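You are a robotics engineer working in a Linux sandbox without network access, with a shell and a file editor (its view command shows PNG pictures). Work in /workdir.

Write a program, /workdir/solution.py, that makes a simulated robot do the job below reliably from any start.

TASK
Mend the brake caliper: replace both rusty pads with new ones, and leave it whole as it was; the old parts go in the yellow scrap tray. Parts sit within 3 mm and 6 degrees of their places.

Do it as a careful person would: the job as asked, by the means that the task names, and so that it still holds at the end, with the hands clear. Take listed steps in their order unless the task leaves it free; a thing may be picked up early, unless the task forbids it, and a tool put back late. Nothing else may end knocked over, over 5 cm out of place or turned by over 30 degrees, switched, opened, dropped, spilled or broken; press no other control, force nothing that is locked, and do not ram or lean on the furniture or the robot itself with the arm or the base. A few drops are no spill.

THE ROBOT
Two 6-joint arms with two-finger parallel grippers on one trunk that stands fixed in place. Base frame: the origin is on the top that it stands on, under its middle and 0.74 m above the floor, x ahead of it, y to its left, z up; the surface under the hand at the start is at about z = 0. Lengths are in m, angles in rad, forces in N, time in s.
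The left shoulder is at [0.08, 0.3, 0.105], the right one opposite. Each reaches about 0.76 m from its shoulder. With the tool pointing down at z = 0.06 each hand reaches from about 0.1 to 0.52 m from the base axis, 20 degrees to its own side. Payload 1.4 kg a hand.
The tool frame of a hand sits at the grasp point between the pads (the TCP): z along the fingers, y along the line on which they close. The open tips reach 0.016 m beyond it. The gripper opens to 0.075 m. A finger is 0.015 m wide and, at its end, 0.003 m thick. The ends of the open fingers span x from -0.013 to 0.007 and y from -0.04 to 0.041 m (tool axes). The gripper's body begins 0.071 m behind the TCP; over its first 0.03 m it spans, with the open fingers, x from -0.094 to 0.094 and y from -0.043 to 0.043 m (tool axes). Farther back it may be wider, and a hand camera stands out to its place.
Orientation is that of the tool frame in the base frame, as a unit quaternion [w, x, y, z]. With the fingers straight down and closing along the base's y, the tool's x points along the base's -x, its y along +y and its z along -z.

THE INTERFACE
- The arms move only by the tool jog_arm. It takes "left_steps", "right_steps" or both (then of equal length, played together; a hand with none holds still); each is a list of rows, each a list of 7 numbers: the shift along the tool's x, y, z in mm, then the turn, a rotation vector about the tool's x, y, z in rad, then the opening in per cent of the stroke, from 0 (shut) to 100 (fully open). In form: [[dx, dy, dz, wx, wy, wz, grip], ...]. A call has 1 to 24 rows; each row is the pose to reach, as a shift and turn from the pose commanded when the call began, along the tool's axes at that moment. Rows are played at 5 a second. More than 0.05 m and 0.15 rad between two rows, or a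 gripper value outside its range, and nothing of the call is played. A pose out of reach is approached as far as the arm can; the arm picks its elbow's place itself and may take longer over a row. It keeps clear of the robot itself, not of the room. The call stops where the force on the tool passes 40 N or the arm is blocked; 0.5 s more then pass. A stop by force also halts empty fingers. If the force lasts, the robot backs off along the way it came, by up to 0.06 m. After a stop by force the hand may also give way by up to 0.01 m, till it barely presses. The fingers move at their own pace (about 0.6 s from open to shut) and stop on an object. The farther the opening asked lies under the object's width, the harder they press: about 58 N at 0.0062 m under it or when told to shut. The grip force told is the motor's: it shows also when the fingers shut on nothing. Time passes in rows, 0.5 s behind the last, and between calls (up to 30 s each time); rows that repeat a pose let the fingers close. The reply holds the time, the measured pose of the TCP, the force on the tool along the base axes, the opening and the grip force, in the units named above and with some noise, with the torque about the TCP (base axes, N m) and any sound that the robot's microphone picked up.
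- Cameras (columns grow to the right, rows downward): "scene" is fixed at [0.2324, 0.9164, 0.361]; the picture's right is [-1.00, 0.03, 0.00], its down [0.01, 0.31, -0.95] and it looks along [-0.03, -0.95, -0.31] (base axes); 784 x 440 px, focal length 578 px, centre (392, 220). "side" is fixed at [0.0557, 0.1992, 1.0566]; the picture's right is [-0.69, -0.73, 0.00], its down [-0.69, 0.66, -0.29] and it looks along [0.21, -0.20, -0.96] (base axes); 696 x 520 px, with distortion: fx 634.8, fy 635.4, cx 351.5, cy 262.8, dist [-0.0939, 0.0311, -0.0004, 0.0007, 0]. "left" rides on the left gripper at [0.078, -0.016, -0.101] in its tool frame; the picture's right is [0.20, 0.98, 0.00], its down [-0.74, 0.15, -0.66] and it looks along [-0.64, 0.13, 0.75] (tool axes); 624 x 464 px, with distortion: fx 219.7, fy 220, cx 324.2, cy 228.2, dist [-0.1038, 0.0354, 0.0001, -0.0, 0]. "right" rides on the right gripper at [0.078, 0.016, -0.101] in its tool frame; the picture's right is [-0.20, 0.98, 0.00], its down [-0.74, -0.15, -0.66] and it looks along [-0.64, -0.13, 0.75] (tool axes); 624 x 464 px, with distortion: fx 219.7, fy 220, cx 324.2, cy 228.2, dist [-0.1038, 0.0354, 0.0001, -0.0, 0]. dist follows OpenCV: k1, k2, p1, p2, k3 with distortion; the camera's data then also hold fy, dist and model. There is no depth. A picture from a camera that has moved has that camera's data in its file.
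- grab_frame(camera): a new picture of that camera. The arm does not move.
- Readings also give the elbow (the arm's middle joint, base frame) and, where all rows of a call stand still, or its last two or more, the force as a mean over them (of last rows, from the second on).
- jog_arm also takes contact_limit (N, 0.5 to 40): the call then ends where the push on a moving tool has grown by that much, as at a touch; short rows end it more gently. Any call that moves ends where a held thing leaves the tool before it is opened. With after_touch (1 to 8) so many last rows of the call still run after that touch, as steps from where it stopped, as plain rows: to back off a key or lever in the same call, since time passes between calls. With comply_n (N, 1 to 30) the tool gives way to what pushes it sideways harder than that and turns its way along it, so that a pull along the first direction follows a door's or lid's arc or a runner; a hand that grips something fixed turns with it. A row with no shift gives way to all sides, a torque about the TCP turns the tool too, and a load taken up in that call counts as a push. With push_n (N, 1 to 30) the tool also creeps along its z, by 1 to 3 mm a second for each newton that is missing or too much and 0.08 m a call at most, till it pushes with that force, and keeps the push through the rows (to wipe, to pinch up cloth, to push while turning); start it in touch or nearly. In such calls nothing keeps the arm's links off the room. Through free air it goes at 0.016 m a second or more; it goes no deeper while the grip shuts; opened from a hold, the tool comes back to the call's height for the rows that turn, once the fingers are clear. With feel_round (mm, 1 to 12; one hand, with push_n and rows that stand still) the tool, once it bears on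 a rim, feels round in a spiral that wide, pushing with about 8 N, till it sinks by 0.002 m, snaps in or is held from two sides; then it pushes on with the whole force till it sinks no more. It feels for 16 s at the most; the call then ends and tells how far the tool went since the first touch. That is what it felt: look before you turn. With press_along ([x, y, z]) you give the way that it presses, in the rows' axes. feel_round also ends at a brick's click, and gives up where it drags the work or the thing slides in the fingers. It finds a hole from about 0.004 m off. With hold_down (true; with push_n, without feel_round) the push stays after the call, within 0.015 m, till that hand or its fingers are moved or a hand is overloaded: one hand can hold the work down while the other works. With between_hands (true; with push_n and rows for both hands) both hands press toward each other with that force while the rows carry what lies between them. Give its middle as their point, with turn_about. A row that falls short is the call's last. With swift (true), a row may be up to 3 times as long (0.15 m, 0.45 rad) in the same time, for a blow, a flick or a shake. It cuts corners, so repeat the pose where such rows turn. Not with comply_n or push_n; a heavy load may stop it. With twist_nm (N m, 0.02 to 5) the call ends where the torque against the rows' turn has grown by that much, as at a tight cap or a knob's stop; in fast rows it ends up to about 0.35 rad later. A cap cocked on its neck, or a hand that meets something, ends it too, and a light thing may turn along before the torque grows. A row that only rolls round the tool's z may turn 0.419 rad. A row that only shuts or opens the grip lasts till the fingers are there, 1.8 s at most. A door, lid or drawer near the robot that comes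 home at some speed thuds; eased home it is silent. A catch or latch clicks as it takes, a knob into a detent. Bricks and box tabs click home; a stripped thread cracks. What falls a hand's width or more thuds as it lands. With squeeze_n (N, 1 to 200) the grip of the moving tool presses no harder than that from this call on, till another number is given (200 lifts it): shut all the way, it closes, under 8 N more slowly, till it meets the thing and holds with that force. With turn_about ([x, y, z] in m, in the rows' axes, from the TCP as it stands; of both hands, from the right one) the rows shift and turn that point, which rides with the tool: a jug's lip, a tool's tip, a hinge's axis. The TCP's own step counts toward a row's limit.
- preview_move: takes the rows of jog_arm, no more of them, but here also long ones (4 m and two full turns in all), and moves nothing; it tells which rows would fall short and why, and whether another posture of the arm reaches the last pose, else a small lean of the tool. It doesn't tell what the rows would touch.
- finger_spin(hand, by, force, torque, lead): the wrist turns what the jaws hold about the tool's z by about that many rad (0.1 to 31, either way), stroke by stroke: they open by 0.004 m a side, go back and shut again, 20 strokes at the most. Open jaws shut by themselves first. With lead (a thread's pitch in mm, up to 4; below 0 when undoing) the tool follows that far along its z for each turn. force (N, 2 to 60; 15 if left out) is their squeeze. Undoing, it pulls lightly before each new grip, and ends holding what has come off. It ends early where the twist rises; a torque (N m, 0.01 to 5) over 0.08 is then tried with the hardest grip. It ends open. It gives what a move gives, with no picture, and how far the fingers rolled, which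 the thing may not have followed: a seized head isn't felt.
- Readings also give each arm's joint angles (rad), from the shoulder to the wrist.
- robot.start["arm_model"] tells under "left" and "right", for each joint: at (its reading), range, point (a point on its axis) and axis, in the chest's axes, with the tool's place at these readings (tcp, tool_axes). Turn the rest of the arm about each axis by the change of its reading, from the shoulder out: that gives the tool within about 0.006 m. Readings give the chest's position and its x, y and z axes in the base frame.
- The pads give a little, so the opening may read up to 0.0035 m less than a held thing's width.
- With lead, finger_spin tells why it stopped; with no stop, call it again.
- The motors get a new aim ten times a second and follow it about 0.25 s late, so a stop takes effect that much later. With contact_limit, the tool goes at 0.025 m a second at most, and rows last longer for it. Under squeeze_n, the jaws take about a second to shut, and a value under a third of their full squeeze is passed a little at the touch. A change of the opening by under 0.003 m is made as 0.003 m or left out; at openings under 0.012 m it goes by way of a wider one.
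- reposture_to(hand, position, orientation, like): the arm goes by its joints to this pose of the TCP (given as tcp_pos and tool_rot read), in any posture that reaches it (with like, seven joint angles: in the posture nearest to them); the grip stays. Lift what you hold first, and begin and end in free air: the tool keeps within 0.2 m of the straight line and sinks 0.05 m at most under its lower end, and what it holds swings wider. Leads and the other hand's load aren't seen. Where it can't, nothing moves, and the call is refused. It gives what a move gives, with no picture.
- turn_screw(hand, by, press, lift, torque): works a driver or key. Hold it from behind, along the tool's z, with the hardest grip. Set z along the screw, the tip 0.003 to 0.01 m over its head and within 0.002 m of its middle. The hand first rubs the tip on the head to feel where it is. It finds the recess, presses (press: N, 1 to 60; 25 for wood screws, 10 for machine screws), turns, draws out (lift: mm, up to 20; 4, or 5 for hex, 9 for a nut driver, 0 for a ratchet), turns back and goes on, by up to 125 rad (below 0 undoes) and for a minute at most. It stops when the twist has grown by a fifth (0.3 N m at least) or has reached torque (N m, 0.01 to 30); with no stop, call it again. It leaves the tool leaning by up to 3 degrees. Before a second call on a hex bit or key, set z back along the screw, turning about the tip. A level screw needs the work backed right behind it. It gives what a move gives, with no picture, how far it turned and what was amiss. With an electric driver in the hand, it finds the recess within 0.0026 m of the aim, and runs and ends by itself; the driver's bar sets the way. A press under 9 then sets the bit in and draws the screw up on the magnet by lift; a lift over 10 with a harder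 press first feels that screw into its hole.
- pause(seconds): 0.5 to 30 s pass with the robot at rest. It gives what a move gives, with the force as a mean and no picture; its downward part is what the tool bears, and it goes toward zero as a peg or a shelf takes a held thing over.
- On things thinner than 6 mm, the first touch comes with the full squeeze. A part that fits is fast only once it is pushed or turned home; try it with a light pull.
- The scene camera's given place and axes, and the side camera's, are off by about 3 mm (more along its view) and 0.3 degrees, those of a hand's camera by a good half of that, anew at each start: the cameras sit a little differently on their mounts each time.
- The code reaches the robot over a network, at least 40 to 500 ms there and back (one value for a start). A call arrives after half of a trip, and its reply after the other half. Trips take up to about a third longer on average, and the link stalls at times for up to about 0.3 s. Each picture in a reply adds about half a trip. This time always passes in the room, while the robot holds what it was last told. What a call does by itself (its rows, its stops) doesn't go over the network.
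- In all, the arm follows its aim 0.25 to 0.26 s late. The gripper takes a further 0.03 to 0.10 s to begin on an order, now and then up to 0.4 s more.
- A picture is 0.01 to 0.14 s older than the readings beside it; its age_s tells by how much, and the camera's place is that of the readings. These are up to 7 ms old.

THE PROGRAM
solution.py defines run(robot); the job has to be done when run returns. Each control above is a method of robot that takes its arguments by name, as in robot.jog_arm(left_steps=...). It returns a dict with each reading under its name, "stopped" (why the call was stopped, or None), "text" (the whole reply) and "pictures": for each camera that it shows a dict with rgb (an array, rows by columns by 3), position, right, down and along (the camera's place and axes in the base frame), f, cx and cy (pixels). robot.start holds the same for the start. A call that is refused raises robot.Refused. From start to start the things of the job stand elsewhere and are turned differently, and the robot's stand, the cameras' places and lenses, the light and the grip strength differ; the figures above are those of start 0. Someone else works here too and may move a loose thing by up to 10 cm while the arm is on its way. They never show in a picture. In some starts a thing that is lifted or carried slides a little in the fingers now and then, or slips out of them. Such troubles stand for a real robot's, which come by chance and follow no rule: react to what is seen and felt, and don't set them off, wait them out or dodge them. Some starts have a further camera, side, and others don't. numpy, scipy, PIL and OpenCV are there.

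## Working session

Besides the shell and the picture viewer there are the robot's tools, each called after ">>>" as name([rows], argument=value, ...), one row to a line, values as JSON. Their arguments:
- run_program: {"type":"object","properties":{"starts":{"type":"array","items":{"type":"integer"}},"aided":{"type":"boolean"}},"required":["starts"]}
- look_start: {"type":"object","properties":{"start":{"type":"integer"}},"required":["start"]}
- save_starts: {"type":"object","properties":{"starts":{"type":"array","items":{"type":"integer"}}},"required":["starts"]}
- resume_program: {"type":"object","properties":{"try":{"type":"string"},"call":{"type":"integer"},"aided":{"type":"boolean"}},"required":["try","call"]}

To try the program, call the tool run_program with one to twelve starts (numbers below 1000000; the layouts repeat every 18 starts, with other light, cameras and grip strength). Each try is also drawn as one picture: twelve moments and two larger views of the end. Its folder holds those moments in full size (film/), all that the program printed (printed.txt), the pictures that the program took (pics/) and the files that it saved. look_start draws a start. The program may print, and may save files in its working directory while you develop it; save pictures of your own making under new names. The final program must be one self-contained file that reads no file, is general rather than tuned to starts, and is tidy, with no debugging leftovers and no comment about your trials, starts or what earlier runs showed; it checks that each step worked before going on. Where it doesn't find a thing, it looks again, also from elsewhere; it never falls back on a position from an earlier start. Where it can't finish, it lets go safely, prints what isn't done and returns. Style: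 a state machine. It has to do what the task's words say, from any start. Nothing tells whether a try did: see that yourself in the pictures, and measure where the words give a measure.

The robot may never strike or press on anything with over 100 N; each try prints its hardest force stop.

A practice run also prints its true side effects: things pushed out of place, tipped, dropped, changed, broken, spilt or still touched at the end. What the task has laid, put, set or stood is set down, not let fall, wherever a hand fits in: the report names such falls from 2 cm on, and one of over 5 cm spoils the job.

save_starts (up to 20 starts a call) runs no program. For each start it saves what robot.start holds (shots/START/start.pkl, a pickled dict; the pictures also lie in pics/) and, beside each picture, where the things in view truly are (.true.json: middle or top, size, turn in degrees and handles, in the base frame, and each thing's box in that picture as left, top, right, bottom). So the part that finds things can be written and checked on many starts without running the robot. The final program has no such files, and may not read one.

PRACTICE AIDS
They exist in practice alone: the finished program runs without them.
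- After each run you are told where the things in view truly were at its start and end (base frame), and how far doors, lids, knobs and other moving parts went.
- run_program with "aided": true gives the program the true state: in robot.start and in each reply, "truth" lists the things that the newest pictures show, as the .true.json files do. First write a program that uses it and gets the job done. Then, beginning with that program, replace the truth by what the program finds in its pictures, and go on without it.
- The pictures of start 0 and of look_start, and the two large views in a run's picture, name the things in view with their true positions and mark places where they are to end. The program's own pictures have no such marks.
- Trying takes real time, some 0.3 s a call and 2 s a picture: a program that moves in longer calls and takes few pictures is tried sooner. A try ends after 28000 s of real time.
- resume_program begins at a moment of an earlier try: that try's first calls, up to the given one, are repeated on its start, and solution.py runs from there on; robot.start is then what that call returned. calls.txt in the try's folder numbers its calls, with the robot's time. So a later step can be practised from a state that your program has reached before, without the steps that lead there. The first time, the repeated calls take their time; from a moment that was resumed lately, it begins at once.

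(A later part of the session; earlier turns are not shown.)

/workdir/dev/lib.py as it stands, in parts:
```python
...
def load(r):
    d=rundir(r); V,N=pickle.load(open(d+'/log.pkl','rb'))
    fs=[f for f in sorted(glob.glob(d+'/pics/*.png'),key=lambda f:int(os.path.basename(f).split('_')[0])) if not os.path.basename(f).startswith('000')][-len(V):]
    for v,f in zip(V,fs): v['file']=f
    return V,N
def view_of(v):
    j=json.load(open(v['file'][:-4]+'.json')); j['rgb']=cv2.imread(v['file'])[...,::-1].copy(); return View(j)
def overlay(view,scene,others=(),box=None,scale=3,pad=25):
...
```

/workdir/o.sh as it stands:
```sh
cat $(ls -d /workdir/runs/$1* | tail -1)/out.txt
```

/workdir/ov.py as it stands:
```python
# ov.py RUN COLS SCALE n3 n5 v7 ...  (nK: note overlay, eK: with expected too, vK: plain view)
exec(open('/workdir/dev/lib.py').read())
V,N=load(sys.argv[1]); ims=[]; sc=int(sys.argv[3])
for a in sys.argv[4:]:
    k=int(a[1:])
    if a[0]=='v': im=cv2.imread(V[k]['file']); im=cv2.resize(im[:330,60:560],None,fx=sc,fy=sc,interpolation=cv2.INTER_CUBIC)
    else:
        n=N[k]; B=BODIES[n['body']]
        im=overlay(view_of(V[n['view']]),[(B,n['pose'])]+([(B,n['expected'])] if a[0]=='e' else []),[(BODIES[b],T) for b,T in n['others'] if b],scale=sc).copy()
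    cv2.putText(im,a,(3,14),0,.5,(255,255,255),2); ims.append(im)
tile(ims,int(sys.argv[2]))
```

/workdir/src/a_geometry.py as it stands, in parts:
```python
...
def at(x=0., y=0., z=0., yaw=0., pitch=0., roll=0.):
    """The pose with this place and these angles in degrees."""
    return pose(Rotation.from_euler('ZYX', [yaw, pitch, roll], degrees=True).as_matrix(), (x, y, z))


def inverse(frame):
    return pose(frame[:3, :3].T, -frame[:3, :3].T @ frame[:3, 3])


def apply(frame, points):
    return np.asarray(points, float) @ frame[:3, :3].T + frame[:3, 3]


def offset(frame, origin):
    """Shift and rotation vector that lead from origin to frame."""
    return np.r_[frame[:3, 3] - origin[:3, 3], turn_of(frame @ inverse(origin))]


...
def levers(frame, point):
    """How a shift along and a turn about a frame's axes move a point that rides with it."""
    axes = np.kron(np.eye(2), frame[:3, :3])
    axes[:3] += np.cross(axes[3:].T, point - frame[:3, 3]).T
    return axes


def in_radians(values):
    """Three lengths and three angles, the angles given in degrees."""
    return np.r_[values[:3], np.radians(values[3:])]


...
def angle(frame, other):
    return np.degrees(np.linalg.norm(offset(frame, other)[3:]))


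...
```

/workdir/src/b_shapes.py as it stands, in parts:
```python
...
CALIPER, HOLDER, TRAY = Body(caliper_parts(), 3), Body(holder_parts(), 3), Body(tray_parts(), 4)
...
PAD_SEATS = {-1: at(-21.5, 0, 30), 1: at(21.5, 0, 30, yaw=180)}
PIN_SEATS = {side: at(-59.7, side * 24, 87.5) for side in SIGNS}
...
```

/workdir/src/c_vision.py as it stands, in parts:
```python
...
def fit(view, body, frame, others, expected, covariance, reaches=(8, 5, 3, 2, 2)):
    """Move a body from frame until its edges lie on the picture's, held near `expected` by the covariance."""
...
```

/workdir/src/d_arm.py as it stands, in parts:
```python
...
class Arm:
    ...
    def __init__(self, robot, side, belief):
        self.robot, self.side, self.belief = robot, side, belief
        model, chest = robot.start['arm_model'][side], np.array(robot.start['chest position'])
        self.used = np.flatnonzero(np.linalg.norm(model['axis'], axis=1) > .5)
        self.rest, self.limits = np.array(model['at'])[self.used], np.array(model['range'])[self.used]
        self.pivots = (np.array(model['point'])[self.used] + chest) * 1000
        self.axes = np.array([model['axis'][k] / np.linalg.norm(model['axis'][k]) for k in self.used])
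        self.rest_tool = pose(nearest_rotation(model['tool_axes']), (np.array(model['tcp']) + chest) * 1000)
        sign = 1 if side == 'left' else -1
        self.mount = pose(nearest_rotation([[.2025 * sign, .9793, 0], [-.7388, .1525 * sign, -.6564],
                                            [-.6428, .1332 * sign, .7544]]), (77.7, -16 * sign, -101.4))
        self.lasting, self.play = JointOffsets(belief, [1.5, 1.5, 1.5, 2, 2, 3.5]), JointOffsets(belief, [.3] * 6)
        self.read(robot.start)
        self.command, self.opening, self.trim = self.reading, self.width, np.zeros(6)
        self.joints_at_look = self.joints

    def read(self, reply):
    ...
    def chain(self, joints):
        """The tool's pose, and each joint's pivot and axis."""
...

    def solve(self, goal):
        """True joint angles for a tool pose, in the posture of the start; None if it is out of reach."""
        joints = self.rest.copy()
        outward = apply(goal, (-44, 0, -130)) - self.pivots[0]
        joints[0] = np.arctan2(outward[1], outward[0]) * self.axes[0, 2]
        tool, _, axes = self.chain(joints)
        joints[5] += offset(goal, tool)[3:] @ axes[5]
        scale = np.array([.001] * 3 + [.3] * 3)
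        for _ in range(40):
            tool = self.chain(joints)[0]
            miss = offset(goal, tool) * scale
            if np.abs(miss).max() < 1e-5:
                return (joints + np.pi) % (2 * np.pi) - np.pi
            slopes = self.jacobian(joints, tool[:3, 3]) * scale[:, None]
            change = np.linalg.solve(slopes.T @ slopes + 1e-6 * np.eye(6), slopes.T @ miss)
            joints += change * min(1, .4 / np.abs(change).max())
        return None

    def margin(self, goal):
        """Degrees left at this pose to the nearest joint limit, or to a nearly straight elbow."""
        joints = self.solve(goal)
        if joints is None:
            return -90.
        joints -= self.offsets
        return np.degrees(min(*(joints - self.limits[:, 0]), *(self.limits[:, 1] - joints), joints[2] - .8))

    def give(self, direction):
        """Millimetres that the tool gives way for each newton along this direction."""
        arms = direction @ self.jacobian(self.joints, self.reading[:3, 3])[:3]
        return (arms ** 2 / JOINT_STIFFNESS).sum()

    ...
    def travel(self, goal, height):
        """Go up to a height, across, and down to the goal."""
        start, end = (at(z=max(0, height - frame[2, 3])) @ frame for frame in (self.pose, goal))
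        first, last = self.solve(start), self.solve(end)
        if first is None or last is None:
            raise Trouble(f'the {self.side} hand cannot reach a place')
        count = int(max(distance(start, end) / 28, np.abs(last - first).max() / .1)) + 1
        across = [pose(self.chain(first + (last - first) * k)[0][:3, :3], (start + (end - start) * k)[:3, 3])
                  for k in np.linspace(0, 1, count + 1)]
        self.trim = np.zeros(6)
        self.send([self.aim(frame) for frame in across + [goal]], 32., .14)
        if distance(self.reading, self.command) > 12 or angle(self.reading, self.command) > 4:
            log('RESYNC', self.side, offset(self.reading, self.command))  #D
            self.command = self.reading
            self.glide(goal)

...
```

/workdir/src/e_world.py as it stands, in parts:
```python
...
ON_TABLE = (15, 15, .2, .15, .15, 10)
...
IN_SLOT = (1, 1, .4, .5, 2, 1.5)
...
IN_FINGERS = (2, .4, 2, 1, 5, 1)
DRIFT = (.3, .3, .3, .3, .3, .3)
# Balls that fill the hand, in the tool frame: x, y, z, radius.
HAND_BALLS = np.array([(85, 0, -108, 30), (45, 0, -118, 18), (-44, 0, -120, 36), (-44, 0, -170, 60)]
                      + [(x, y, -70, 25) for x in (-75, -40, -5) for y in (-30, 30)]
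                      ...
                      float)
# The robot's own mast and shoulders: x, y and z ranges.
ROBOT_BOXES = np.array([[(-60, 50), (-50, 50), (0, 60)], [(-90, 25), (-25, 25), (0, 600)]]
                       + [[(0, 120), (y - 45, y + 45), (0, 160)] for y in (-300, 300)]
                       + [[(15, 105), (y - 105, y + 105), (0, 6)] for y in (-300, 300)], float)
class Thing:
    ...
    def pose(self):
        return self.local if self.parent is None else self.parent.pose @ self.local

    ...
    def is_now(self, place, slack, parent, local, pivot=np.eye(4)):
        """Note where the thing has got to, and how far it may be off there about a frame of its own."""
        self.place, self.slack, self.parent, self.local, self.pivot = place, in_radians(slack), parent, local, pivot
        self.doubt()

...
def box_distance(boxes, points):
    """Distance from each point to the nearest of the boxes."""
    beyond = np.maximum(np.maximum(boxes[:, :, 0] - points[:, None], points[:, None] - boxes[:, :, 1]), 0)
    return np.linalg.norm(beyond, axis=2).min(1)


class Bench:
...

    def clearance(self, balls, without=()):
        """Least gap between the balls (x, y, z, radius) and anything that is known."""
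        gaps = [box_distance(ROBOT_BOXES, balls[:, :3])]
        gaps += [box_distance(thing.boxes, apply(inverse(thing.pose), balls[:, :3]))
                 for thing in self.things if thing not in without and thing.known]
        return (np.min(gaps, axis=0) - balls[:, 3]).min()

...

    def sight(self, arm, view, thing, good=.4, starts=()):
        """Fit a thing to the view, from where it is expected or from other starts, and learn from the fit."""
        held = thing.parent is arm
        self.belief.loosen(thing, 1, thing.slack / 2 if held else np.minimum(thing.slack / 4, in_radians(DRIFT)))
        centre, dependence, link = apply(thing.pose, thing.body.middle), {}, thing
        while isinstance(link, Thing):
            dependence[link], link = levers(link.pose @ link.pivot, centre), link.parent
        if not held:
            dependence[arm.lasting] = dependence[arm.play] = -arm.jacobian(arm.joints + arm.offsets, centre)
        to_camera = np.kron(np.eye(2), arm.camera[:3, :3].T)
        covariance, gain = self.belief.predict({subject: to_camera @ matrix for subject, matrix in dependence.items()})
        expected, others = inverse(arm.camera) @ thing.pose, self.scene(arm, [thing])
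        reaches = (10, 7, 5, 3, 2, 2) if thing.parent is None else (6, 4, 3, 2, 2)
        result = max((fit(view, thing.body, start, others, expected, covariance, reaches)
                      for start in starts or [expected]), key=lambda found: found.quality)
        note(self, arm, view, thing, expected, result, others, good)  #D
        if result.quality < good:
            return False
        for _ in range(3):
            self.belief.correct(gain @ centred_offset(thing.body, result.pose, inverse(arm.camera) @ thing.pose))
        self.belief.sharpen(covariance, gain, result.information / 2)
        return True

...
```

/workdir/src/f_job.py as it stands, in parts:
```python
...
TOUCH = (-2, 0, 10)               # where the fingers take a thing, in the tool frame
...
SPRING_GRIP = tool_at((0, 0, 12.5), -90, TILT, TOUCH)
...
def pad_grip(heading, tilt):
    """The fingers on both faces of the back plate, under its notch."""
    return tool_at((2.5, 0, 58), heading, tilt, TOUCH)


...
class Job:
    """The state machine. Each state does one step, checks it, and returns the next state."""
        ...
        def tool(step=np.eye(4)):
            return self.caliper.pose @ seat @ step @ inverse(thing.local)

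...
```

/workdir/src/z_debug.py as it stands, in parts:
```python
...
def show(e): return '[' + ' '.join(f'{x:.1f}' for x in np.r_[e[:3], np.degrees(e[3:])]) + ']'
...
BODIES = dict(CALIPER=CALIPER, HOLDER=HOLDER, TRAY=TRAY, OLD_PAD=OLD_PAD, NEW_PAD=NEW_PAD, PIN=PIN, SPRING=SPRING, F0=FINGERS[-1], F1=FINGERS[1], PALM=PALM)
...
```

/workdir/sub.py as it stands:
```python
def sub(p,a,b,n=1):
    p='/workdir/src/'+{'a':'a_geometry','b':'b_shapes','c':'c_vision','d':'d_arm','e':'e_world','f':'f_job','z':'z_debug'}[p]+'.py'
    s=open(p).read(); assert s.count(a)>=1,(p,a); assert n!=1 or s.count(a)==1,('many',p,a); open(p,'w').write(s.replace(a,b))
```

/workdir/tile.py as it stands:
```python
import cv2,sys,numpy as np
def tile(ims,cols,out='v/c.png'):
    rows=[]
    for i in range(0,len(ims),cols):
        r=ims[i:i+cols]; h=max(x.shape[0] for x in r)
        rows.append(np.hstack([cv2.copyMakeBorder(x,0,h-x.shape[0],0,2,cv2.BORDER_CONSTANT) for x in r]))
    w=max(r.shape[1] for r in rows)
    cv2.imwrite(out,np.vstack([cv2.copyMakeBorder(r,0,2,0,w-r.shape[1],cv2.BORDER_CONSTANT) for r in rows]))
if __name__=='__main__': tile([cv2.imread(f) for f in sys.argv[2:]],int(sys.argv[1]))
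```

View /workdir/runs/012_start8/film.png

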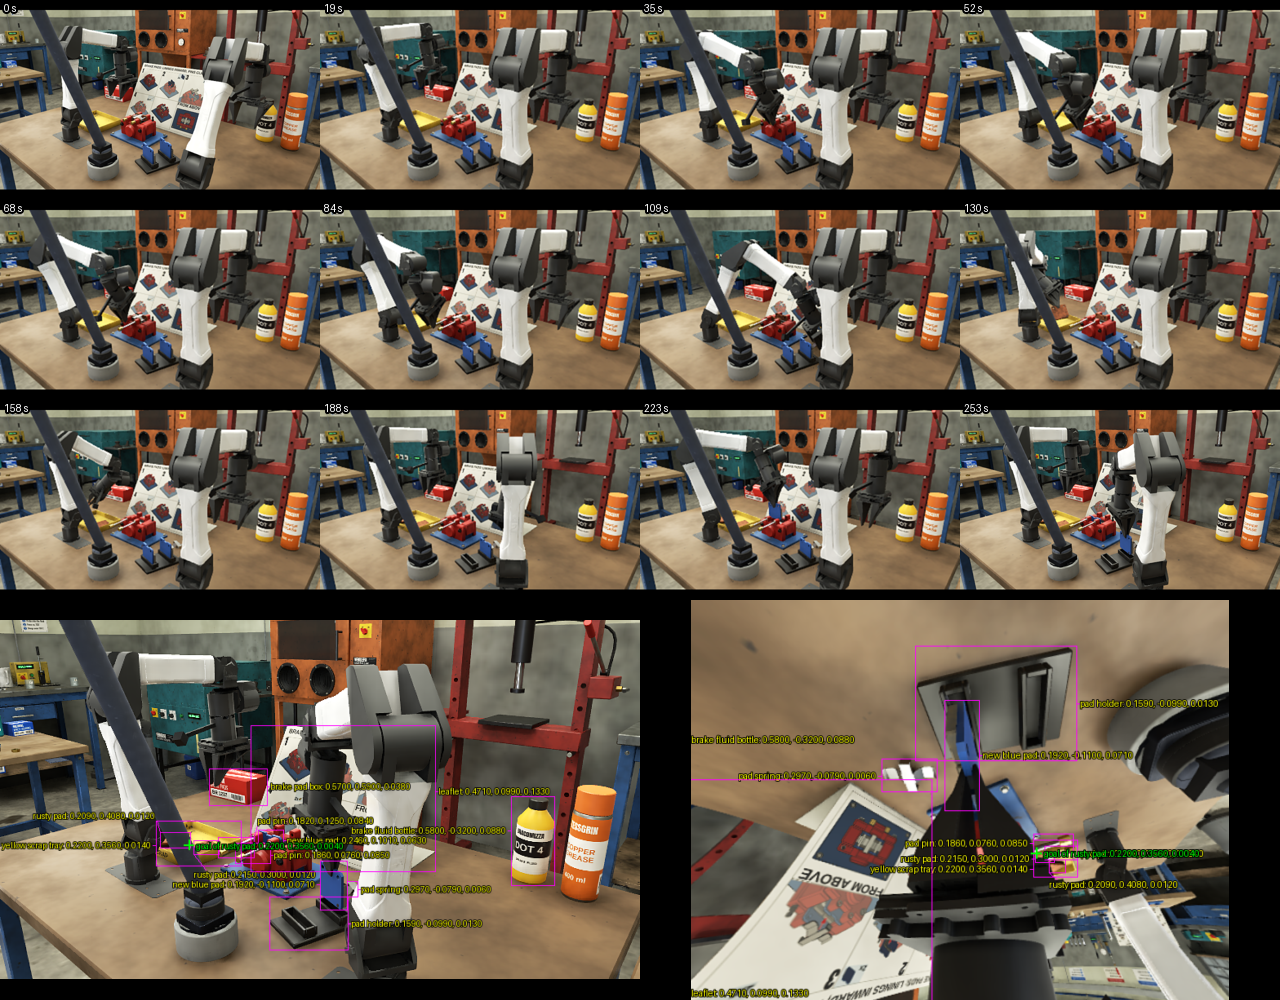

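```bash
cd /workdir && sh o.sh 012_start4 | grep -v '  slide' | cut -c1-170 | tail -22; tail -8 runs/012_start4/calls.txt | cut -c1-400; sh o.sh 012_start1 | tail -8; python -c "
import pickle,numpy as np
s=pickle.load(open('shots/0/start.pkl','rb'));m=s['arm_model']['left'];print(np.degrees(m['range']).round(),np.round(m['at'],2)); print(np.round(m['point'],3)); print(s.keys())"
```

```text
  #28 n47 tray q0.87 n215 l0.89 [0.6 2.0 -0.4 -0.0 0.1 0.0] 
tray 9.66
  #29 n48 old pad q0.56 n157 l0.55 [0.0 0.1 0.0 0.1 0.0 0.0] 
  #29 n49 tray q0.77 n200 l0.96 [-0.5 -3.2 -1.1 -0.2 0.2 -0.3] 
  lower 11 -5.3 [-2.8 4.8 5.8 1.9 0.4 -1.1]
  lower 3 -5.3 [-1.6 2.4 1.0 1.2 0.2 -0.7]
  lower 0 -5.3 [-0.6 0.5 0.8 0.2 -0.1 -0.4]
  #30 n50 tray q0.82 n256 l0.91 [-0.1 0.6 -0.5 0.1 0.0 0.1] 
  #30 n51 old pad q0.25 n111 l0.49 [-0.1 -0.6 -0.2 -0.1 -0.5 4.1] BAD
  #30 n52 old pad q0.88 n235 l0.75 [5.0 -12.1 -1.3 1.4 -0.1 5.4] 
laid [([-44, 201, 12], -13.0, 90), ([-37, 287, 12], -160.0, 90)]
== choose 164.9
== take_new_pad 164.9
  #31 n53 holder q0.74 n263 l0.82 [2.8 -0.5 -1.8 0.7 0.7 0.5] 
  #31 n54 new pad q0.95 n202 l0.85 [0.2 -0.2 0.1 0.1 1.2 0.0] 
  #32 n55 holder q0.94 n243 l0.81 [1.4 -0.7 -0.5 0.2 0.4 -0.2] 
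  #32 n56 new pad q0.92 n172 l0.93 [0.0 0.1 0.1 0.0 0.0 0.1] 
  #33 n57 holder q0.98 n264 l0.79 [0.2 0.2 -0.1 -0.0 0.1 0.1] 
  #33 n58 new pad q0.75 n132 l0.90 [-0.0 0.0 0.0 0.1 -0.2 0.1] 
grasp new pad 4.9 [0.1 -0.6 0.0 -0.3 0.1 0.1]
TROUBLE the right hand was stopped: stopped in row 3 (right hand): the held thing left the tool; the commanded pose is now the measured one
cpu 13.59 clock 180.3
144 173.9 s jog_arm
145 174.0 s grab_frame
146 175.8 s jog_arm
147 175.9 s grab_frame
148 177.3 s jog_arm
149 177.4 s grab_frame
150 179.0 s jog_arm
151 180.3 s jog_arm
  #21 n32 old pad q0.67 n126 l0.55 [-0.4 -1.3 -0.3 -1.1 0.4 -0.0] 
== lay_in_tray 135.6
  #22 n33 old pad q0.69 n133 l0.54 [-0.8 1.2 0.1 0.9 0.6 -0.0] 
  #22 n34 tray q0.92 n191 l0.91 [-3.3 0.8 -0.3 -0.0 0.1 0.2] 
tray 31.44
  #23 n35 old pad q0.36 n73 l0.44 [-0.4 -0.0 -0.2 0.1 0.1 -0.2] BAD
TROUBLE the old pad is not in the fingers as it was
cpu 10.55 clock 143.6
[[-148.  173.]
 [ -88.  118.]
 [   0.    0.]
 [   2.  175.]
 [ -88.   88.]
 [   2.  178.]
 [-118.  118.]] [0.   0.43 0.   1.3  1.41 1.57 0.01]
[[ 0.06   0.3   -0.041]
 [ 0.08   0.3    0.   ]
 [ 0.08   0.3    0.   ]
 [ 0.19   0.299  0.24 ]
 [ 0.442  0.298  0.261]
 [ 0.482  0.298  0.187]
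 [ 0.442  0.298  0.152]]
dict_keys(['stopped', 'text', 'clock', 'left_tcp_pos', 'left_tool_rot', 'left_force', 'left_ft_torque', 'left_grip_width', 'left_grip_force', 'left_joint angles', 'left_elbow', 'right_tcp_pos', 'right_tool_rot', 'right_force', 'right_ft_torque', 'right_grip_width', 'right_grip_force', 'right_joint angles', 'right_elbow', 'chest position', 'chest axes', 'pictures', 'arm_model'])
```

```bash
cd /workdir && cat > dev/plan.py <<'E'
exec(open('/workdir/dev/lib.py').read())
class R: pass
def job_of(k,move=(0,0)):
    r=R(); r.start=pickle.load(open(f'/workdir/shots/{k}/start.pkl','rb'))
    j=Job(r); c,h,psi,l,ly=pickle.load(open('/workdir/dev/lay.pkl','rb'))[k]
    c=np.array(c)*1000; h=np.array(h)*1000+move
    j.caliper.is_now('table',ON_TABLE,None,at(*c)); j.tray.is_now('table',ON_TABLE,None,at(c[0]-40,c[1]+255)); j.holder.is_now('table',ON_TABLE,None,at(*h,yaw=psi))
    for s,p in j.pins.items(): p.local=PIN_SEATS[s]@at(x=-70)
    return j
E
cat > dev/t1.py <<'E'
exec(open('/workdir/dev/plan.py').read())
j=job_of(8)
# reach maps without obstacles: number of yaws at which each job is feasible
def ok(arm,T): return min(arm.margin(T),arm.margin(at(z=85)@T))>8
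xs=range(100,420,40); ys=range(250,-301,-40)
for name,grips in [('near pad',[(j.left,pad_grip(-90,30)),(j.right,pad_grip(90,10))]),('far pad',[(j.left,pad_grip(90,30)),(j.right,pad_grip(90,10))]),('far pad r30',[(j.left,pad_grip(90,30)),(j.right,pad_grip(90,30))]),('spring',[(j.left,SPRING_GRIP)])]:
    print(name, list(ys))
    for x in reversed(xs):
        print(x,' '.join('%2d'%sum(all(ok(a,at(x,y,yaw=w)@g) for a,g in grips) for w in range(0,360,15)) for y in ys))
E
time python dev/t1.py
```

```text
near pad [250, 210, 170, 130, 90, 50, 10, -30, -70, -110, -150, -190, -230, -270]
380  0  0  0  0  0  0  0  0  0  0  0  0  0  0
340  0  0  0  0  0  0  0  0  1  0  0  0  0  0
300  0  0  0  0  0  0  1  3  4  2  0  0  0  0
260  0  0  0  0  0  0  3  4  5  4  2  0  0  0
220  0  0  0  0  0  4  5  6  6  5  3  0  0  0
180  0  0  0  0  0  5  6  7  7  6  4  0  0  0
140  0  0  0  0  0  6  8  8  8  6  5  0  0  0
100  0  0  0  0  2  8  9  9  9  8  5  0  0  0
far pad [250, 210, 170, 130, 90, 50, 10, -30, -70, -110, -150, -190, -230, -270]
380  0  0  0  0  0  0  0  0  0  0  0  0  0  0
340  0  0  0  0  0  0  0  0  0  0  0  0  0  0
300  0  0  0  0  0  0  0  2  2  1  0  0  0  0
260  0  0  0  0  0  0  1  1  2  2  0  0  0  0
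220  0  0  0  0  0  0  1  1  2  1  0  0  0  0
180  0  0  0  0  0  0  0  1  1  0  0  0  0  0
140  0  0  0  0  0  0  0  1  0  0  0  0  0  0
100  0  0  0  0  0  0  0  0  0  0  0  0  0  0
far pad r30 [250, 210, 170, 130, 90, 50, 10, -30, -70, -110, -150, -190, -230, -270]
380  0  0  0  0  0  3  3  2  1  0  0  0  0  0
340  0  0  0  0  2  3  3  3  2  0  0  0  0  0
300  0  0  0  1  3  2  3  3  3  1  0  0  0  0
260  0  0  0  1  3  2  3  2  2  2  0  0  0  0
220  0  0  0  1  2  2  2  2  2  1  0  0  0  0
180  0  0  0  0  0  1  1  1  1  0  0  0  0  0
140  0  0  0  0  0  0  1  1  0  0  0  0  0  0
100  0  0  0  0  0  0  0  0  0  0  0  0  0  0
spring [250, 210, 170, 130, 90, 50, 10, -30, -70, -110, -150, -190, -230, -270]
380 12 13 12 12 12 12 11 10  8  4  0  0  0  0
340 13 13 12 13 12 12 11 11 10  7  3  0  0  0
300 13 12 13 13 13 13 12 12 11  9  5  0  0  0
260 12 12 13 13 13 12 12 11 11 10  8  2  0  0
220 11 11 12 13 12 13 13 12 12 10  8  5  0  0
180  8 10 11 12 13 13 12 12 11 11  9  6  0  0
140  4  7 10 12 12 13 13 13 12 11 10  7  0  0
100  0  4  9 11 12 12 12 12 12 11 10  7  2  0
real	1m36.866s
user	1m36.901s
sys	0m0.052s
```

```bash
cd /workdir && cp -r src src_v1 && python - <<'E'
import pickle,numpy as np
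np.set_printoptions(precision=4,suppress=True)
s=pickle.load(open('shots/3/start.pkl','rb'));m=s['arm_model']['right']
for k in m: print(k,np.array(m[k]))
E
```

```text
at [0.0038 0.4348 0.     1.271  1.4374 1.5691 0.0066]
range [[-2.5831  3.0194]
 [-1.5359  2.0595]
 [ 0.      0.    ]
 [ 0.0349  3.0543]
 [-1.5359  1.5359]
 [ 0.0349  3.1067]
 [-2.0595  2.0595]]
point [[ 0.06   -0.3    -0.0409]
 [ 0.08   -0.2999  0.    ]
 [ 0.08   -0.2999  0.    ]
 [ 0.1912 -0.2995  0.2395]
 [ 0.442  -0.2985  0.266 ]
 [ 0.4814 -0.2984  0.1919]
 [ 0.4419 -0.2985  0.1567]]
axis [[ 0.      0.      1.    ]
 [-0.0039  1.      0.    ]
 [ 0.      0.      0.    ]
 [-0.0039  1.      0.    ]
 [-0.0039  1.      0.    ]
 [-1.     -0.0039  0.0015]
 [-0.0015  0.0017 -1.    ]]
slides [False False False False False False False]
tcp [ 0.3977 -0.2981  0.0258]
tool_axes [[-1.      0.0028  0.0015]
 [ 0.0028  1.      0.0017]
 [-0.0015  0.0017 -1.    ]]
```

```bash
cd /workdir && cat > /tmp/e.py <<'E'
exec(open('/workdir/sub.py').read())
s=open('/workdir/src/d_arm.py').read()
a=s.index("    def solve(self, goal):"); b=s.index("    def give(self")
s=s[:a]+'''    def posture(self, tools):
        """Angles of the links for one or many tool poses, elbow up; NaN where a pose is out of reach."""
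        def in_plane(point):
            return np.hypot(*(point - self.pivots[0]).T[:2]) - 1j * point.T[2]

        wrist = tools[..., :3, :3] @ self.wrist + tools[..., :3, 3]
        yaw = np.arctan2(*(wrist - self.pivots[0]).T[1::-1])
        x, y, z = (tools[..., 0, :3] + 1j * tools[..., 1, :3]).T * np.exp(-1j * yaw)
        pitch = np.arctan2(-tools[..., 2, 2], z.real)
        shoulder, elbow, knuckle = in_plane(self.pivots[1:4])
        upper, fore = abs(elbow - shoulder), abs(knuckle - elbow)
        rest_pitch = np.pi / 2 + self.rest[1] + self.rest[2] + self.rest[3] - np.pi
        last_link = (in_plane(apply(self.rest_tool, self.wrist)) - knuckle) * np.exp(1j * (pitch - rest_pitch))
        span = in_plane(wrist) - last_link - shoulder
        cosine = (abs(span) ** 2 - upper ** 2 - fore ** 2) / (2 * upper * fore)
        bend = np.arccos(np.where(abs(cosine) <= 1, cosine, np.nan))
        lift = np.angle(span) - np.arctan2(fore * np.sin(bend), upper + fore * np.cos(bend))
        return np.stack([yaw, lift, bend, pitch - lift - bend, -np.arcsin(z.imag), np.arctan2(x.imag, y.imag)], -1)

    def solve(self, tools):
        """True joint angles for one or many tool poses."""
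        return self.rest + self.posture(tools) - self.posture(self.rest_tool)

    def margin(self, tools):
        """Degrees left at these poses to the nearest joint limit, or to a nearly straight elbow."""
        joints = self.solve(tools) - self.offsets
        gaps = np.minimum(joints - self.limits[:, 0], self.limits[:, 1] - joints).min(-1)
        return np.nan_to_num(np.degrees(np.minimum(gaps, joints[..., 2] - .8)), nan=-90)

'''+s[b:]
open('/workdir/src/d_arm.py','w').write(s)
sub('d',"        rest_pitch = np.pi / 2 + self.rest[1] + self.rest[2] + self.rest[3] - np.pi\n","        rest_pitch = np.arctan2(-self.axes[5, 2], self.axes[5] @ np.cross(self.axes[1], self.axes[0]))\n")
sub('d',"        sign = 1 if side == 'left' else -1\n","""        self.wrist = apply(inverse(self.rest_tool), self.pivots[5]
                           + self.axes[5] * (self.axes[5] @ (self.pivots[4] - self.pivots[5])))
        sign = 1 if side == 'left' else -1
""")
sub('d',"        if joints is None:\n            raise","        if np.isnan(joints).any():\n            raise")
sub('d',"        if first is None or last is None:\n","        if np.isnan(first + last).any():\n")
E
python /tmp/e.py; cat > dev/t2.py <<'E'
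exec(open('/workdir/dev/plan.py').read())
rng=np.random.default_rng(0)
for k in (0,3,7,11):
  j=job_of(k)
  for a in j.arms:
    Q=a.rest+rng.uniform(-.7,.7,(200,6))*[1.5,1,.8,1,1.5,2.5]
    T=np.array([a.chain(q)[0] for q in Q]); S=a.solve(T)
    E=np.array([offset(a.chain(s)[0],t) for s,t in zip(S,T) if not np.isnan(s).any()])
    print(np.degrees(np.nanmedian(np.abs(S-Q),0)), np.percentile(np.abs(E),98,axis=0)*[1,1,1,57,57,57], np.isnan(S).any(1).sum(), a.margin(T[0]), a.margin(T[:2]))
E
python dev/t2.py
```

```text
[ 63.34   9.71  14.47   3.28  58.1  100.22] [ 71.25 763.13  61.4  140.48   1.07 169.25] 13 -90.0 [-90.   -26.52]
[0.   0.   0.01 0.   0.   0.  ] [0.05 0.04 0.05 0.01 0.01 0.01] 0 20.391276178615573 [20.39 -1.55]
[59.45 11.4  15.45  3.33 59.35 90.54] [ 85.39 863.75  77.97 127.56   0.81 168.53] 6 -28.36178939465674 [-28.36   2.33]
[0. 0. 0. 0. 0. 0.] [0.03 0.03 0.01 0.01 0.01 0.01] 0 18.754877071511835 [18.75  5.79]
[57.    9.41 13.41  3.64 61.78 92.85] [ 79.83 748.08  52.5  146.95   1.14 170.28] 11 21.07299722045644 [ 21.07 -28.24]
[0.   0.   0.01 0.01 0.   0.  ] [0.05 0.05 0.06 0.01 0.01 0.01] 0 -0.9207879259758265 [-0.92 -1.42]
[65.37 10.33 15.12  3.72 57.84 99.69] [ 77.65 728.66  61.1  147.28   0.94 166.41] 10 -0.49845639936284597 [ -0.5  -25.95]
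[0. 0. 0. 0. 0. 0.] [0.02 0.02 0.02 0.   0.   0.  ] 0 13.705000824373183 [13.71 16.5 ]
```

```bash
cd /workdir && cat > /tmp/e.py <<'E'
exec(open('/workdir/sub.py').read())
s=open('/workdir/src/d_arm.py').read()
a=s.index("    def posture(self, tools):"); b=s.index("    def margin(self")
s=s[:a]+'''    def posture(self, tools):
        """Joint angles, but for a constant, of one or many tool poses; NaN where a pose is out of reach."""
        def in_plane(points):
            return np.hypot(*(points - self.pivots[0]).T[:2]) - 1j * points.T[2]

        wrist = tools[..., :3, :3] @ self.wrist + tools[..., :3, 3]
        yaw = np.arctan2(*(wrist - self.pivots[0]).T[1::-1])
        x, y, z = (tools[..., 0, :3] + 1j * tools[..., 1, :3]).T * np.exp(-1j * yaw)
        pitch = np.arctan2(-tools[..., 2, 2], z.real)
        shoulder, elbow, knuckle = in_plane(self.pivots[1:4])
        upper, fore = abs(elbow - shoulder), abs(knuckle - elbow)
        rest_wrist = in_plane(apply(self.rest_tool, self.wrist))
        rest_pitch = np.angle(in_plane(self.pivots[5]) - rest_wrist)
        span = in_plane(wrist) - (rest_wrist - knuckle) * np.exp(1j * (pitch - rest_pitch)) - shoulder
        cosine = (abs(span) ** 2 - upper ** 2 - fore ** 2) / (2 * upper * fore)
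        bend = np.arccos(np.where(abs(cosine) <= 1, cosine, np.nan))
        lift = np.angle(span) - np.arctan2(fore * np.sin(bend), upper + fore * np.cos(bend))
        return np.stack([yaw * self.hand, lift, bend, pitch - lift - bend, -np.arcsin(z.imag) * self.hand,
                         np.arctan2(x.imag, y.imag) * self.hand], -1)

    def solve(self, tools):
        """True joint angles for one or many tool poses."""
        return self.rest + self.posture(tools) - self.posture(self.rest_tool)

'''+s[b:]
open('/workdir/src/d_arm.py','w').write(s)
sub('d',"        sign = 1 if side == 'left' else -1\n","        self.hand = np.sign(self.axes[0, 2])\n        sign = 1 if side == 'left' else -1\n")
E
python /tmp/e.py; python dev/t2.py
```

```text
[0.   0.   0.01 0.   0.   0.  ] [0.06 0.05 0.06 0.01 0.01 0.01] 0 -1.045499325019763 [ -1.05 -27.62]
[0.   0.   0.01 0.   0.   0.  ] [0.05 0.04 0.05 0.01 0.01 0.01] 0 20.391276339424646 [20.39 -1.55]
[0. 0. 0. 0. 0. 0.] [0.04 0.04 0.04 0.01 0.01 0.01] 0 -28.255263972443025 [-28.26  24.88]
[0. 0. 0. 0. 0. 0.] [0.03 0.03 0.01 0.01 0.01 0.01] 0 18.754878064399037 [18.75  5.79]
[0. 0. 0. 0. 0. 0.] [0.02 0.01 0.02 0.   0.   0.  ] 0 17.565160318062986 [17.57 17.26]
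[0.   0.   0.01 0.01 0.   0.  ] [0.05 0.05 0.06 0.01 0.01 0.01] 0 -0.9208017643320778 [-0.92 -1.42]
[0. 0. 0. 0. 0. 0.] [0.03 0.03 0.01 0.01 0.01 0.01] 0 -1.8126293837791272 [-1.81 12.22]
[0. 0. 0. 0. 0. 0.] [0.02 0.02 0.02 0.   0.   0.  ] 0 13.705001326148915 [13.71 16.5 ]
```

```bash
cd /workdir && cat > /tmp/e.py <<'E'
exec(open('/workdir/sub.py').read())
sub('d',"        self.hand = np.sign(self.axes[0, 2])\n        sign = 1 if side == 'left' else -1\n","        self.sign = sign = 1 if side == 'left' else -1\n")
sub('d',"""        return np.stack([yaw * self.hand, lift, bend, pitch - lift - bend, -np.arcsin(z.imag) * self.hand,
                         np.arctan2(x.imag, y.imag) * self.hand], -1)""","""        return np.stack([-self.sign * yaw, lift, bend, pitch - lift - bend,
                         self.sign * np.arcsin(z.imag), -self.sign * np.arctan2(x.imag, y.imag)], -1)""")
s=open('/workdir/src/e_world.py').read()
a=s.index("# Balls that fill the hand"); b=s.index("# The robot's own mast")
s=s[:a]+'''# Balls that outline the hand and one finger, in the tool frame: x, y, z, radius.
PALM_BALLS = np.array([(85, 0, -108, 26), (45, 0, -118, 18), (-44, 0, -120, 36), (-44, 0, -170, 60)]
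                      + [(x, y, -92, 22) for x in (-75, -40, -5) for y in (-25, 25)], float)
FINGER_BALLS = np.array([(3, 2, 14, 2), (-4, 2, 14, 2), (3, 2, 5, 3), (-11, 2, 5, 3), (1, 3, -5, 4), (-19, 2, -5, 4),
                         (-1, 5, -20, 7), (-16, 4, -20, 7), (-31, 3, -20, 6), (-4, 9, -42, 11), (-27, 7, -42, 11),
                         (-49, 4, -42, 9), (-5, 12, -62, 13), (-75, 4, -64, 10)], float)
'''+s[b:]
a=s.index("    def clearance(self"); b=s.index("    def sight(self")
s=s[:a]+'''    def clearance(self, points, thing):
        """Distance from each point to the robot or to anything known other than this thing."""
        gaps = box_distance(ROBOT_BOXES, points)
        for other in self.things:
            if other is not thing and other.known:
                local = apply(inverse(other.pose), points)
                near = np.linalg.norm(local - other.body.middle, axis=1) < other.body.radius + 70
                gaps[near] = np.minimum(gaps[near], box_distance(other.boxes, local[near]))
        return gaps

    def ease(self, thing, grip, frames):
        """How freely a grip takes the thing at each of these poses, up to EASY; below 0 it cannot.

        It is the least of the joints' margins in degrees and of the gaps round the hand in millimetres,
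        where a gap counts for more the nearer it is to the fingertips.
        """
        tools = np.reshape(frames, (-1, 4, 4)) @ grip.pose
        ease = np.minimum(grip.arm.margin(tools), grip.arm.margin(at(z=70) @ tools)).clip(max=EASY)
        fingers = FINGER_BALLS + (0, grip.opening / 2, 0, 0)
        balls = np.vstack([PALM_BALLS, fingers, fingers * (1, -1, 1, 1)])
        reached = ease > 0
        centres = (np.einsum('nij,bj->nbi', tools[reached, :3, :3], balls[:, :3]) + tools[reached, None, :3, 3])
        centres = centres.reshape(-1, 3)
        gaps = np.minimum(self.clearance(centres, thing), centres[:, 2]).reshape(-1, len(balls)) - balls[:, 3]
        ease[reached] = np.minimum(ease[reached], (gaps * np.maximum(120 / (35 - balls[:, 2]), 1)).min(1))
        return ease

'''+s[b:]
s=s.replace("DRIFT = (.3, .3, .3, .3, .3, .3)\n","DRIFT = (.3, .3, .3, .3, .3, .3)\nEASY = 25\n")
open('/workdir/src/e_world.py','w').write(s)
E
python /tmp/e.py; cat > dev/t3.py <<'E'
exec(open('/workdir/dev/plan.py').read())
Grip=namedtuple('Grip','arm pose opening')
def spots_of(j,thing):
    x0,y0=j.caliper.pose[:2,3]
    places=np.array([(x,y,15) for x in np.arange(110,x0+41,15) for y in np.arange(-260,261,15)],float)
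    room=np.minimum(j.bench.clearance(places,thing)-42,15)
    places,room=places[room>0],room[room>0]+10
    spots=np.array([at(x,y) for x,y,_ in places])[:,None]@np.array([at(yaw=w) for w in range(0,360,15)])
    return spots.reshape(-1,4,4),np.repeat(room,24)
def onward(j,thing,g,spots,worth):
    r=np.zeros(len(spots)); u=worth>0; r[u]=np.minimum(worth[u],j.bench.ease(thing,g,spots[u])); return r
rng=np.random.default_rng(int(sys.argv[1]))
for k in range(18):
    for _ in range(50):
        mv=np.zeros(2) if sys.argv[1]=='0' else rng.uniform(50,100)*np.array([np.cos(w:=rng.uniform(0,7)),np.sin(w)])
        j=job_of(k,mv)
        pts=apply(j.holder.pose,HOLDER.corners); j.holder.place='lost'
        g=j.bench.clearance(pts,None).min(); j.holder.place='table'
        if g>8: break
    t=time.time()
    spots,room=spots_of(j,j.spring)
    w=onward(j,j.spring,Grip(j.left,SPRING_GRIP,66),spots,room)
    c=j.caliper.pose[:3,3]
    b=(w-.02*np.linalg.norm(spots[:,:3,3]-c,axis=1)).argmax()
    j.spring.is_now('table',ON_TABLE,None,spots[b])
    line=f'{k} c{c[:2].astype(int)} h{j.holder.pose[:2,3].astype(int)} spring {(spots[b][:2,3]).astype(int)} {w[b]:.0f} |'
    for side,pad in j.new_pads.items():
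        final=Grip(j.left,pad_grip(90*side,30),26)
        direct=j.bench.ease(pad,final,pad.pose)[0]
        spots,room=spots_of(j,pad); w0=onward(j,pad,final,spots,room)
        best=[]
        for a in j.arms:
            for h in (90,-90):
                for tl in (0,10,20,30,40):
                    g=Grip(a,pad_grip(h,tl),26); e=j.bench.ease(pad,g,pad.pose)[0]
                    if e>0:
                        o=onward(j,pad,g,spots,w0); best.append((min(e,o.max()),a.side[0],h,tl,spots[o.argmax()][:2,3].astype(int).tolist()))
        best.sort(reverse=True)
        line+=f' direct {direct:.0f} {best[0][0]:.0f} {best[0][1:]} |' if best else f' direct {direct:.0f} NONE |'
        pad.is_now('seated',IN_SLOT,j.caliper,PAD_SEATS[side])
    print(line,round(time.time()-t,1))
E
python dev/t3.py 0 > /tmp/a.txt & python dev/t3.py 1 > /tmp/b.txt; wait; cat /tmp/a.txt /tmp/b.txt
```

```text
0 c[310  50] h[178 -78] spring [155 100] 25 | direct 15 18 ('r', 90, 40, [110, 40]) | direct -90 18 ('r', 90, 40, [305, -110]) | 0.4
1 c[360 100] h[ 241 -105] spring [380 -65] 25 | direct 25 25 ('r', 90, 40, [110, -80]) | direct -90 23 ('r', 90, 40, [230, 25]) | 1.1
2 c[360 -50] h[ 393 -261] spring [215  -5] 25 | direct -90 7 ('r', -90, 0, [155, -65]) | direct -90 3 ('r', -90, 0, [155, -80]) | 1.0
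3 c[310 -50] h[ 365 -307] spring [170  10] 25 | direct -90 10 ('r', -90, 20, [185, -125]) | direct -90 8 ('r', -90, 30, [110, -80]) | 0.8
4 c[260 100] h[336 -81] spring [200 -80] 25 | direct 7 25 ('r', 90, 40, [110, -95]) | direct -90 11 ('r', 90, 30, [230, -155]) | 0.4
5 c[360 100] h[ 328 -138] spring [230 -20] 25 | direct 10 25 ('r', 90, 40, [110, -80]) | direct -90 15 ('r', 90, 30, [200, 55]) | 1.3
6 c[360 100] h[ 282 -156] spring [230 -20] 25 | direct 10 25 ('l', -90, 40, [110, -125]) | direct -90 8 ('r', 90, 10, [200, -95]) | 1.8
7 c[360 150] h[197 -61] spring [365 -20] 25 | direct 25 25 ('l', -90, 30, [110, 10]) | direct -90 13 ('r', 90, 40, [230, 70]) | 1.6
8 c[260 100] h[159 -99] spring [ 290 -110] 25 | direct 20 18 ('l', -90, 30, [110, 85]) | direct -90 7 ('r', 90, 0, [140, 25]) | 0.3
9 c[260  50] h[ 346 -208] spring [ 260 -110] 25 | direct -90 10 ('r', -90, 20, [185, -125]) | direct -90 8 ('r', -90, 20, [125, -80]) | 0.5
10 c[260 100] h[147 -54] spring [290 -80] 25 | direct 11 20 ('r', 90, 40, [230, -155]) | direct -37 12 ('r', 90, 20, [230, -140]) | 0.2
11 c[310  50] h[ 230 -136] spring [155 100] 25 | direct 19 25 ('l', -90, 40, [110, -95]) | direct -90 8 ('r', 90, 10, [185, -50]) | 0.5
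12 c[310  50] h[ 331 -149] spring [155 100] 25 | direct 5 24 ('r', 90, 40, [110, -50]) | direct -90 15 ('r', 90, 40, [215, -95]) | 0.7
13 c[360 100] h[217 -89] spring [380 -65] 25 | direct 25 25 ('l', -90, 40, [110, -20]) | direct -90 20 ('r', 90, 40, [230, 25]) | 1.2
14 c[360  50] h[ 348 -175] spring [215 100] 25 | direct -24 15 ('l', -90, 40, [110, -125]) | direct -90 8 ('r', 90, 30, [230, -20]) | 1.3
15 c[360 150] h[ 312 -106] spring [380 -20] 25 | direct 17 25 ('r', 90, 40, [110, -80]) | direct -90 24 ('r', 90, 40, [230, 40]) | 1.8
16 c[360 150] h[385 -78] spring [215  55] 25 | direct 18 20 ('r', 90, 40, [110, -80]) | direct -90 12 ('r', 90, 40, [260, -95]) | 1.5
17 c[310   0] h[ 300 -201] spring [170  55] 25 | direct -90 11 ('l', -90, 40, [110, -125]) | direct -90 7 ('r', 90, 0, [155, -65]) | 0.9
0 c[310  50] h[113 -66] spring [ 335 -110] 25 | direct 10 10 ('r', 90, 40, [140, 100]) | direct -90 20 ('r', 90, 40, [245, -110]) | 0.8
1 c[360 100] h[153 -79] spring [365 -65] 25 | direct 25 25 ('l', -90, 40, [110, 25]) | direct -90 23 ('r', 90, 40, [230, 25]) | 1.2
2 c[360 -50] h[ 469 -246] spring [215  -5] 25 | direct -90 2 ('r', -90, 0, [155, -65]) | direct -90 NONE | 0.9
3 c[310 -50] h[ 293 -358] spring [170  10] 25 | direct -90 12 ('r', -90, 20, [185, -125]) | direct -90 14 ('r', -90, 40, [110, -80]) | 0.5
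4 c[260 100] h[ 383 -127] spring [245 -65] 25 | direct -3 24 ('r', 90, 40, [140, -110]) | direct -90 15 ('r', 90, 40, [260, -140]) | 0.6
5 c[360 100] h[ 262 -140] spring [230 -20] 25 | direct 24 25 ('r', 90, 40, [110, -80]) | direct -90 20 ('r', 90, 40, [380, -65]) | 1.3
6 c[360 100] h[ 228 -138] spring [365 -65] 25 | direct 24 25 ('l', -90, 40, [110, -80]) | direct -90 11 ('r', 90, 30, [230, -5]) | 2.0
7 c[360 150] h[181  -2] spring [380 -20] 25 | direct 25 25 ('l', -90, 30, [110, -125]) | direct -52 20 ('r', 90, 40, [275, -80]) | 1.2
8 c[260 100] h[ 193 -190] spring [260 -65] 25 | direct 13 20 ('l', -90, 40, [155, -65]) | direct -90 12 ('r', 90, 20, [185, -95]) | 0.3
9 c[260  50] h[ 318 -136] spring [ 170 -140] 25 | direct 10 10 ('l', -90, 30, [110, 100]) | direct -90 5 ('r', -90, 0, [125, -65]) | 0.3
10 c[260 100] h[ 200 -114] spring [110 130] 18 | direct 24 23 ('r', 90, 20, [110, 10]) | direct -90 18 ('r', 90, 20, [290, -50]) | 0.2
11 c[310  50] h[ 185 -163] spring [ 305 -110] 25 | direct 9 25 ('l', -90, 40, [110, -80]) | direct -90 7 ('r', 90, 10, [185, -50]) | 0.8
12 c[310  50] h[ 397 -118] spring [155 100] 25 | direct -6 25 ('r', 90, 40, [110, -50]) | direct -90 20 ('r', 90, 40, [245, -110]) | 0.7
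13 c[360 100] h[ 295 -114] spring [230 -20] 25 | direct 25 25 ('l', -90, 40, [110, -125]) | direct -90 10 ('r', 90, 30, [200, 55]) | 1.1
14 c[360  50] h[ 264 -212] spring [215 100] 25 | direct -22 16 ('l', -90, 40, [110, -125]) | direct -90 9 ('r', 90, 20, [230, -35]) | 1.1
15 c[360 150] h[ 352 -170] spring [365 -20] 25 | direct -90 25 ('r', 90, 40, [110, -80]) | direct -90 24 ('r', 90, 40, [245, 10]) | 1.7
16 c[360 150] h[ 434 -107] spring [350 -20] 25 | direct -20 14 ('l', -90, 40, [110, -125]) | direct -90 NONE | 1.8
17 c[310   0] h[ 360 -259] spring [170  55] 25 | direct -90 13 ('r', -90, 30, [185, -65]) | direct -90 12 ('r', -90, 40, [110, -65]) | 0.6
```

```bash
cd /workdir && python ov.py 012_start1 3 3 n32 n33 n35
```

```text
(no output)
```

View /workdir/v/c.png

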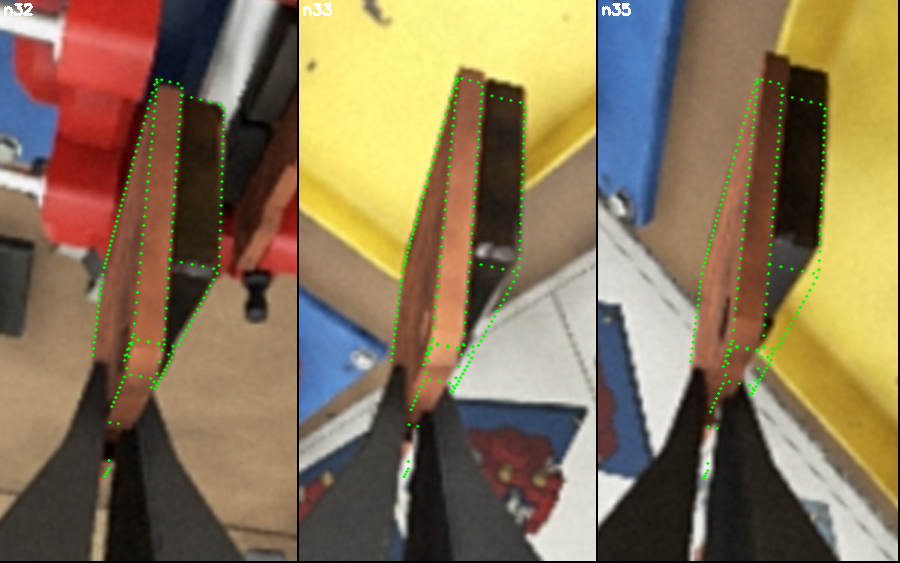

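```bash
cd /workdir && cat > dev/t4.py <<'E'
exec(open('/workdir/dev/lib.py').read())
V,N=load(sys.argv[1]); ims=[]
ks=list(map(int,sys.argv[2:]))
ref=None
for k in ks:
    n=N[k]; v=view_of(V[n['view']]); B=BODIES[n['body']]; others=[(BODIES[b],T) for b,T in n['others'] if b]
    mount=V[n['view']]['mount']; tool=inverse(mount); piv=tool@at(*TOUCH)
    if ref is None: ref=n['pose']
    L=levers(piv,apply(ref,B.middle)); C=L@np.diag(in_radians((6,.5,6,1.5,8,1.5))**2)@L.T
    res=[]
    for x in (-6,0,6):
      for z in (-6,0,6,12):
        for p in (-8,0,8):
            st=piv@at(x,0,z,pitch=p)@inverse(piv)@ref
            r=fit(v,B,st,others,ref,C,(6,4,3,2,2)); res.append(r)
    res.sort(key=lambda r:-r.quality)
    g=(n['camera']@piv)[2,:3]
    print(k,'gravity in tool',-g)
    for r in res[:6]: print('   ',round(r.quality,2),r.count,show(offset(inverse(piv)@r.pose@inverse(ref)@piv,np.eye(4))))
    S=np.linalg.inv(L)@np.linalg.inv(res[0].information+np.linalg.inv(C))@np.linalg.inv(L).T; print('   sd',show(np.sqrt(np.diag(S))))
    ims.append(overlay(v,[(B,res[0].pose)],others))
tile(ims,len(ims))
E
python dev/t4.py 012_start1 32 33 35
```

```text
32 gravity in tool [0.5  0.01 0.87]
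    0.69 126 [0.0 0.0 0.2 0.0 -0.1 0.0]
    0.69 126 [0.0 0.0 0.2 0.0 -0.1 0.0]
    0.69 127 [0.0 0.0 0.2 0.0 -0.2 0.0]
    0.69 127 [0.0 0.0 0.1 0.0 -0.1 0.0]
    0.69 127 [0.0 0.0 0.1 0.0 -0.2 0.0]
    0.69 126 [0.0 0.0 0.2 0.0 -0.1 0.0]
   sd [1.0 0.4 1.8 0.3 1.6 0.5]
33 gravity in tool [0.26 0.   0.97]
    0.75 159 [1.8 -0.0 3.3 -0.1 1.3 0.2]
    0.74 158 [1.7 -0.0 3.2 -0.1 1.3 0.2]
    0.74 158 [1.7 -0.0 3.2 -0.1 1.3 0.2]
    0.74 158 [1.7 -0.0 3.2 -0.1 1.4 0.2]
    0.74 157 [1.8 -0.0 3.1 -0.1 1.1 0.2]
    0.74 157 [1.8 -0.0 3.1 -0.1 1.2 0.2]
   sd [1.0 0.4 2.5 0.3 1.7 0.4]
35 gravity in tool [0.36 0.68 0.64]
    0.54 109 [5.0 -0.1 5.1 -0.2 1.4 -0.0]
    0.54 110 [5.0 -0.1 5.1 -0.2 1.4 -0.0]
    0.54 108 [5.0 -0.1 5.2 -0.2 1.4 -0.0]
    0.54 108 [5.0 -0.1 5.1 -0.2 1.4 -0.1]
    0.46 104 [4.3 -0.1 3.4 -0.1 3.7 0.0]
    0.45 95 [3.8 -0.0 3.1 -0.1 0.9 -0.1]
   sd [1.4 0.4 3.1 0.4 2.6 0.7]
```

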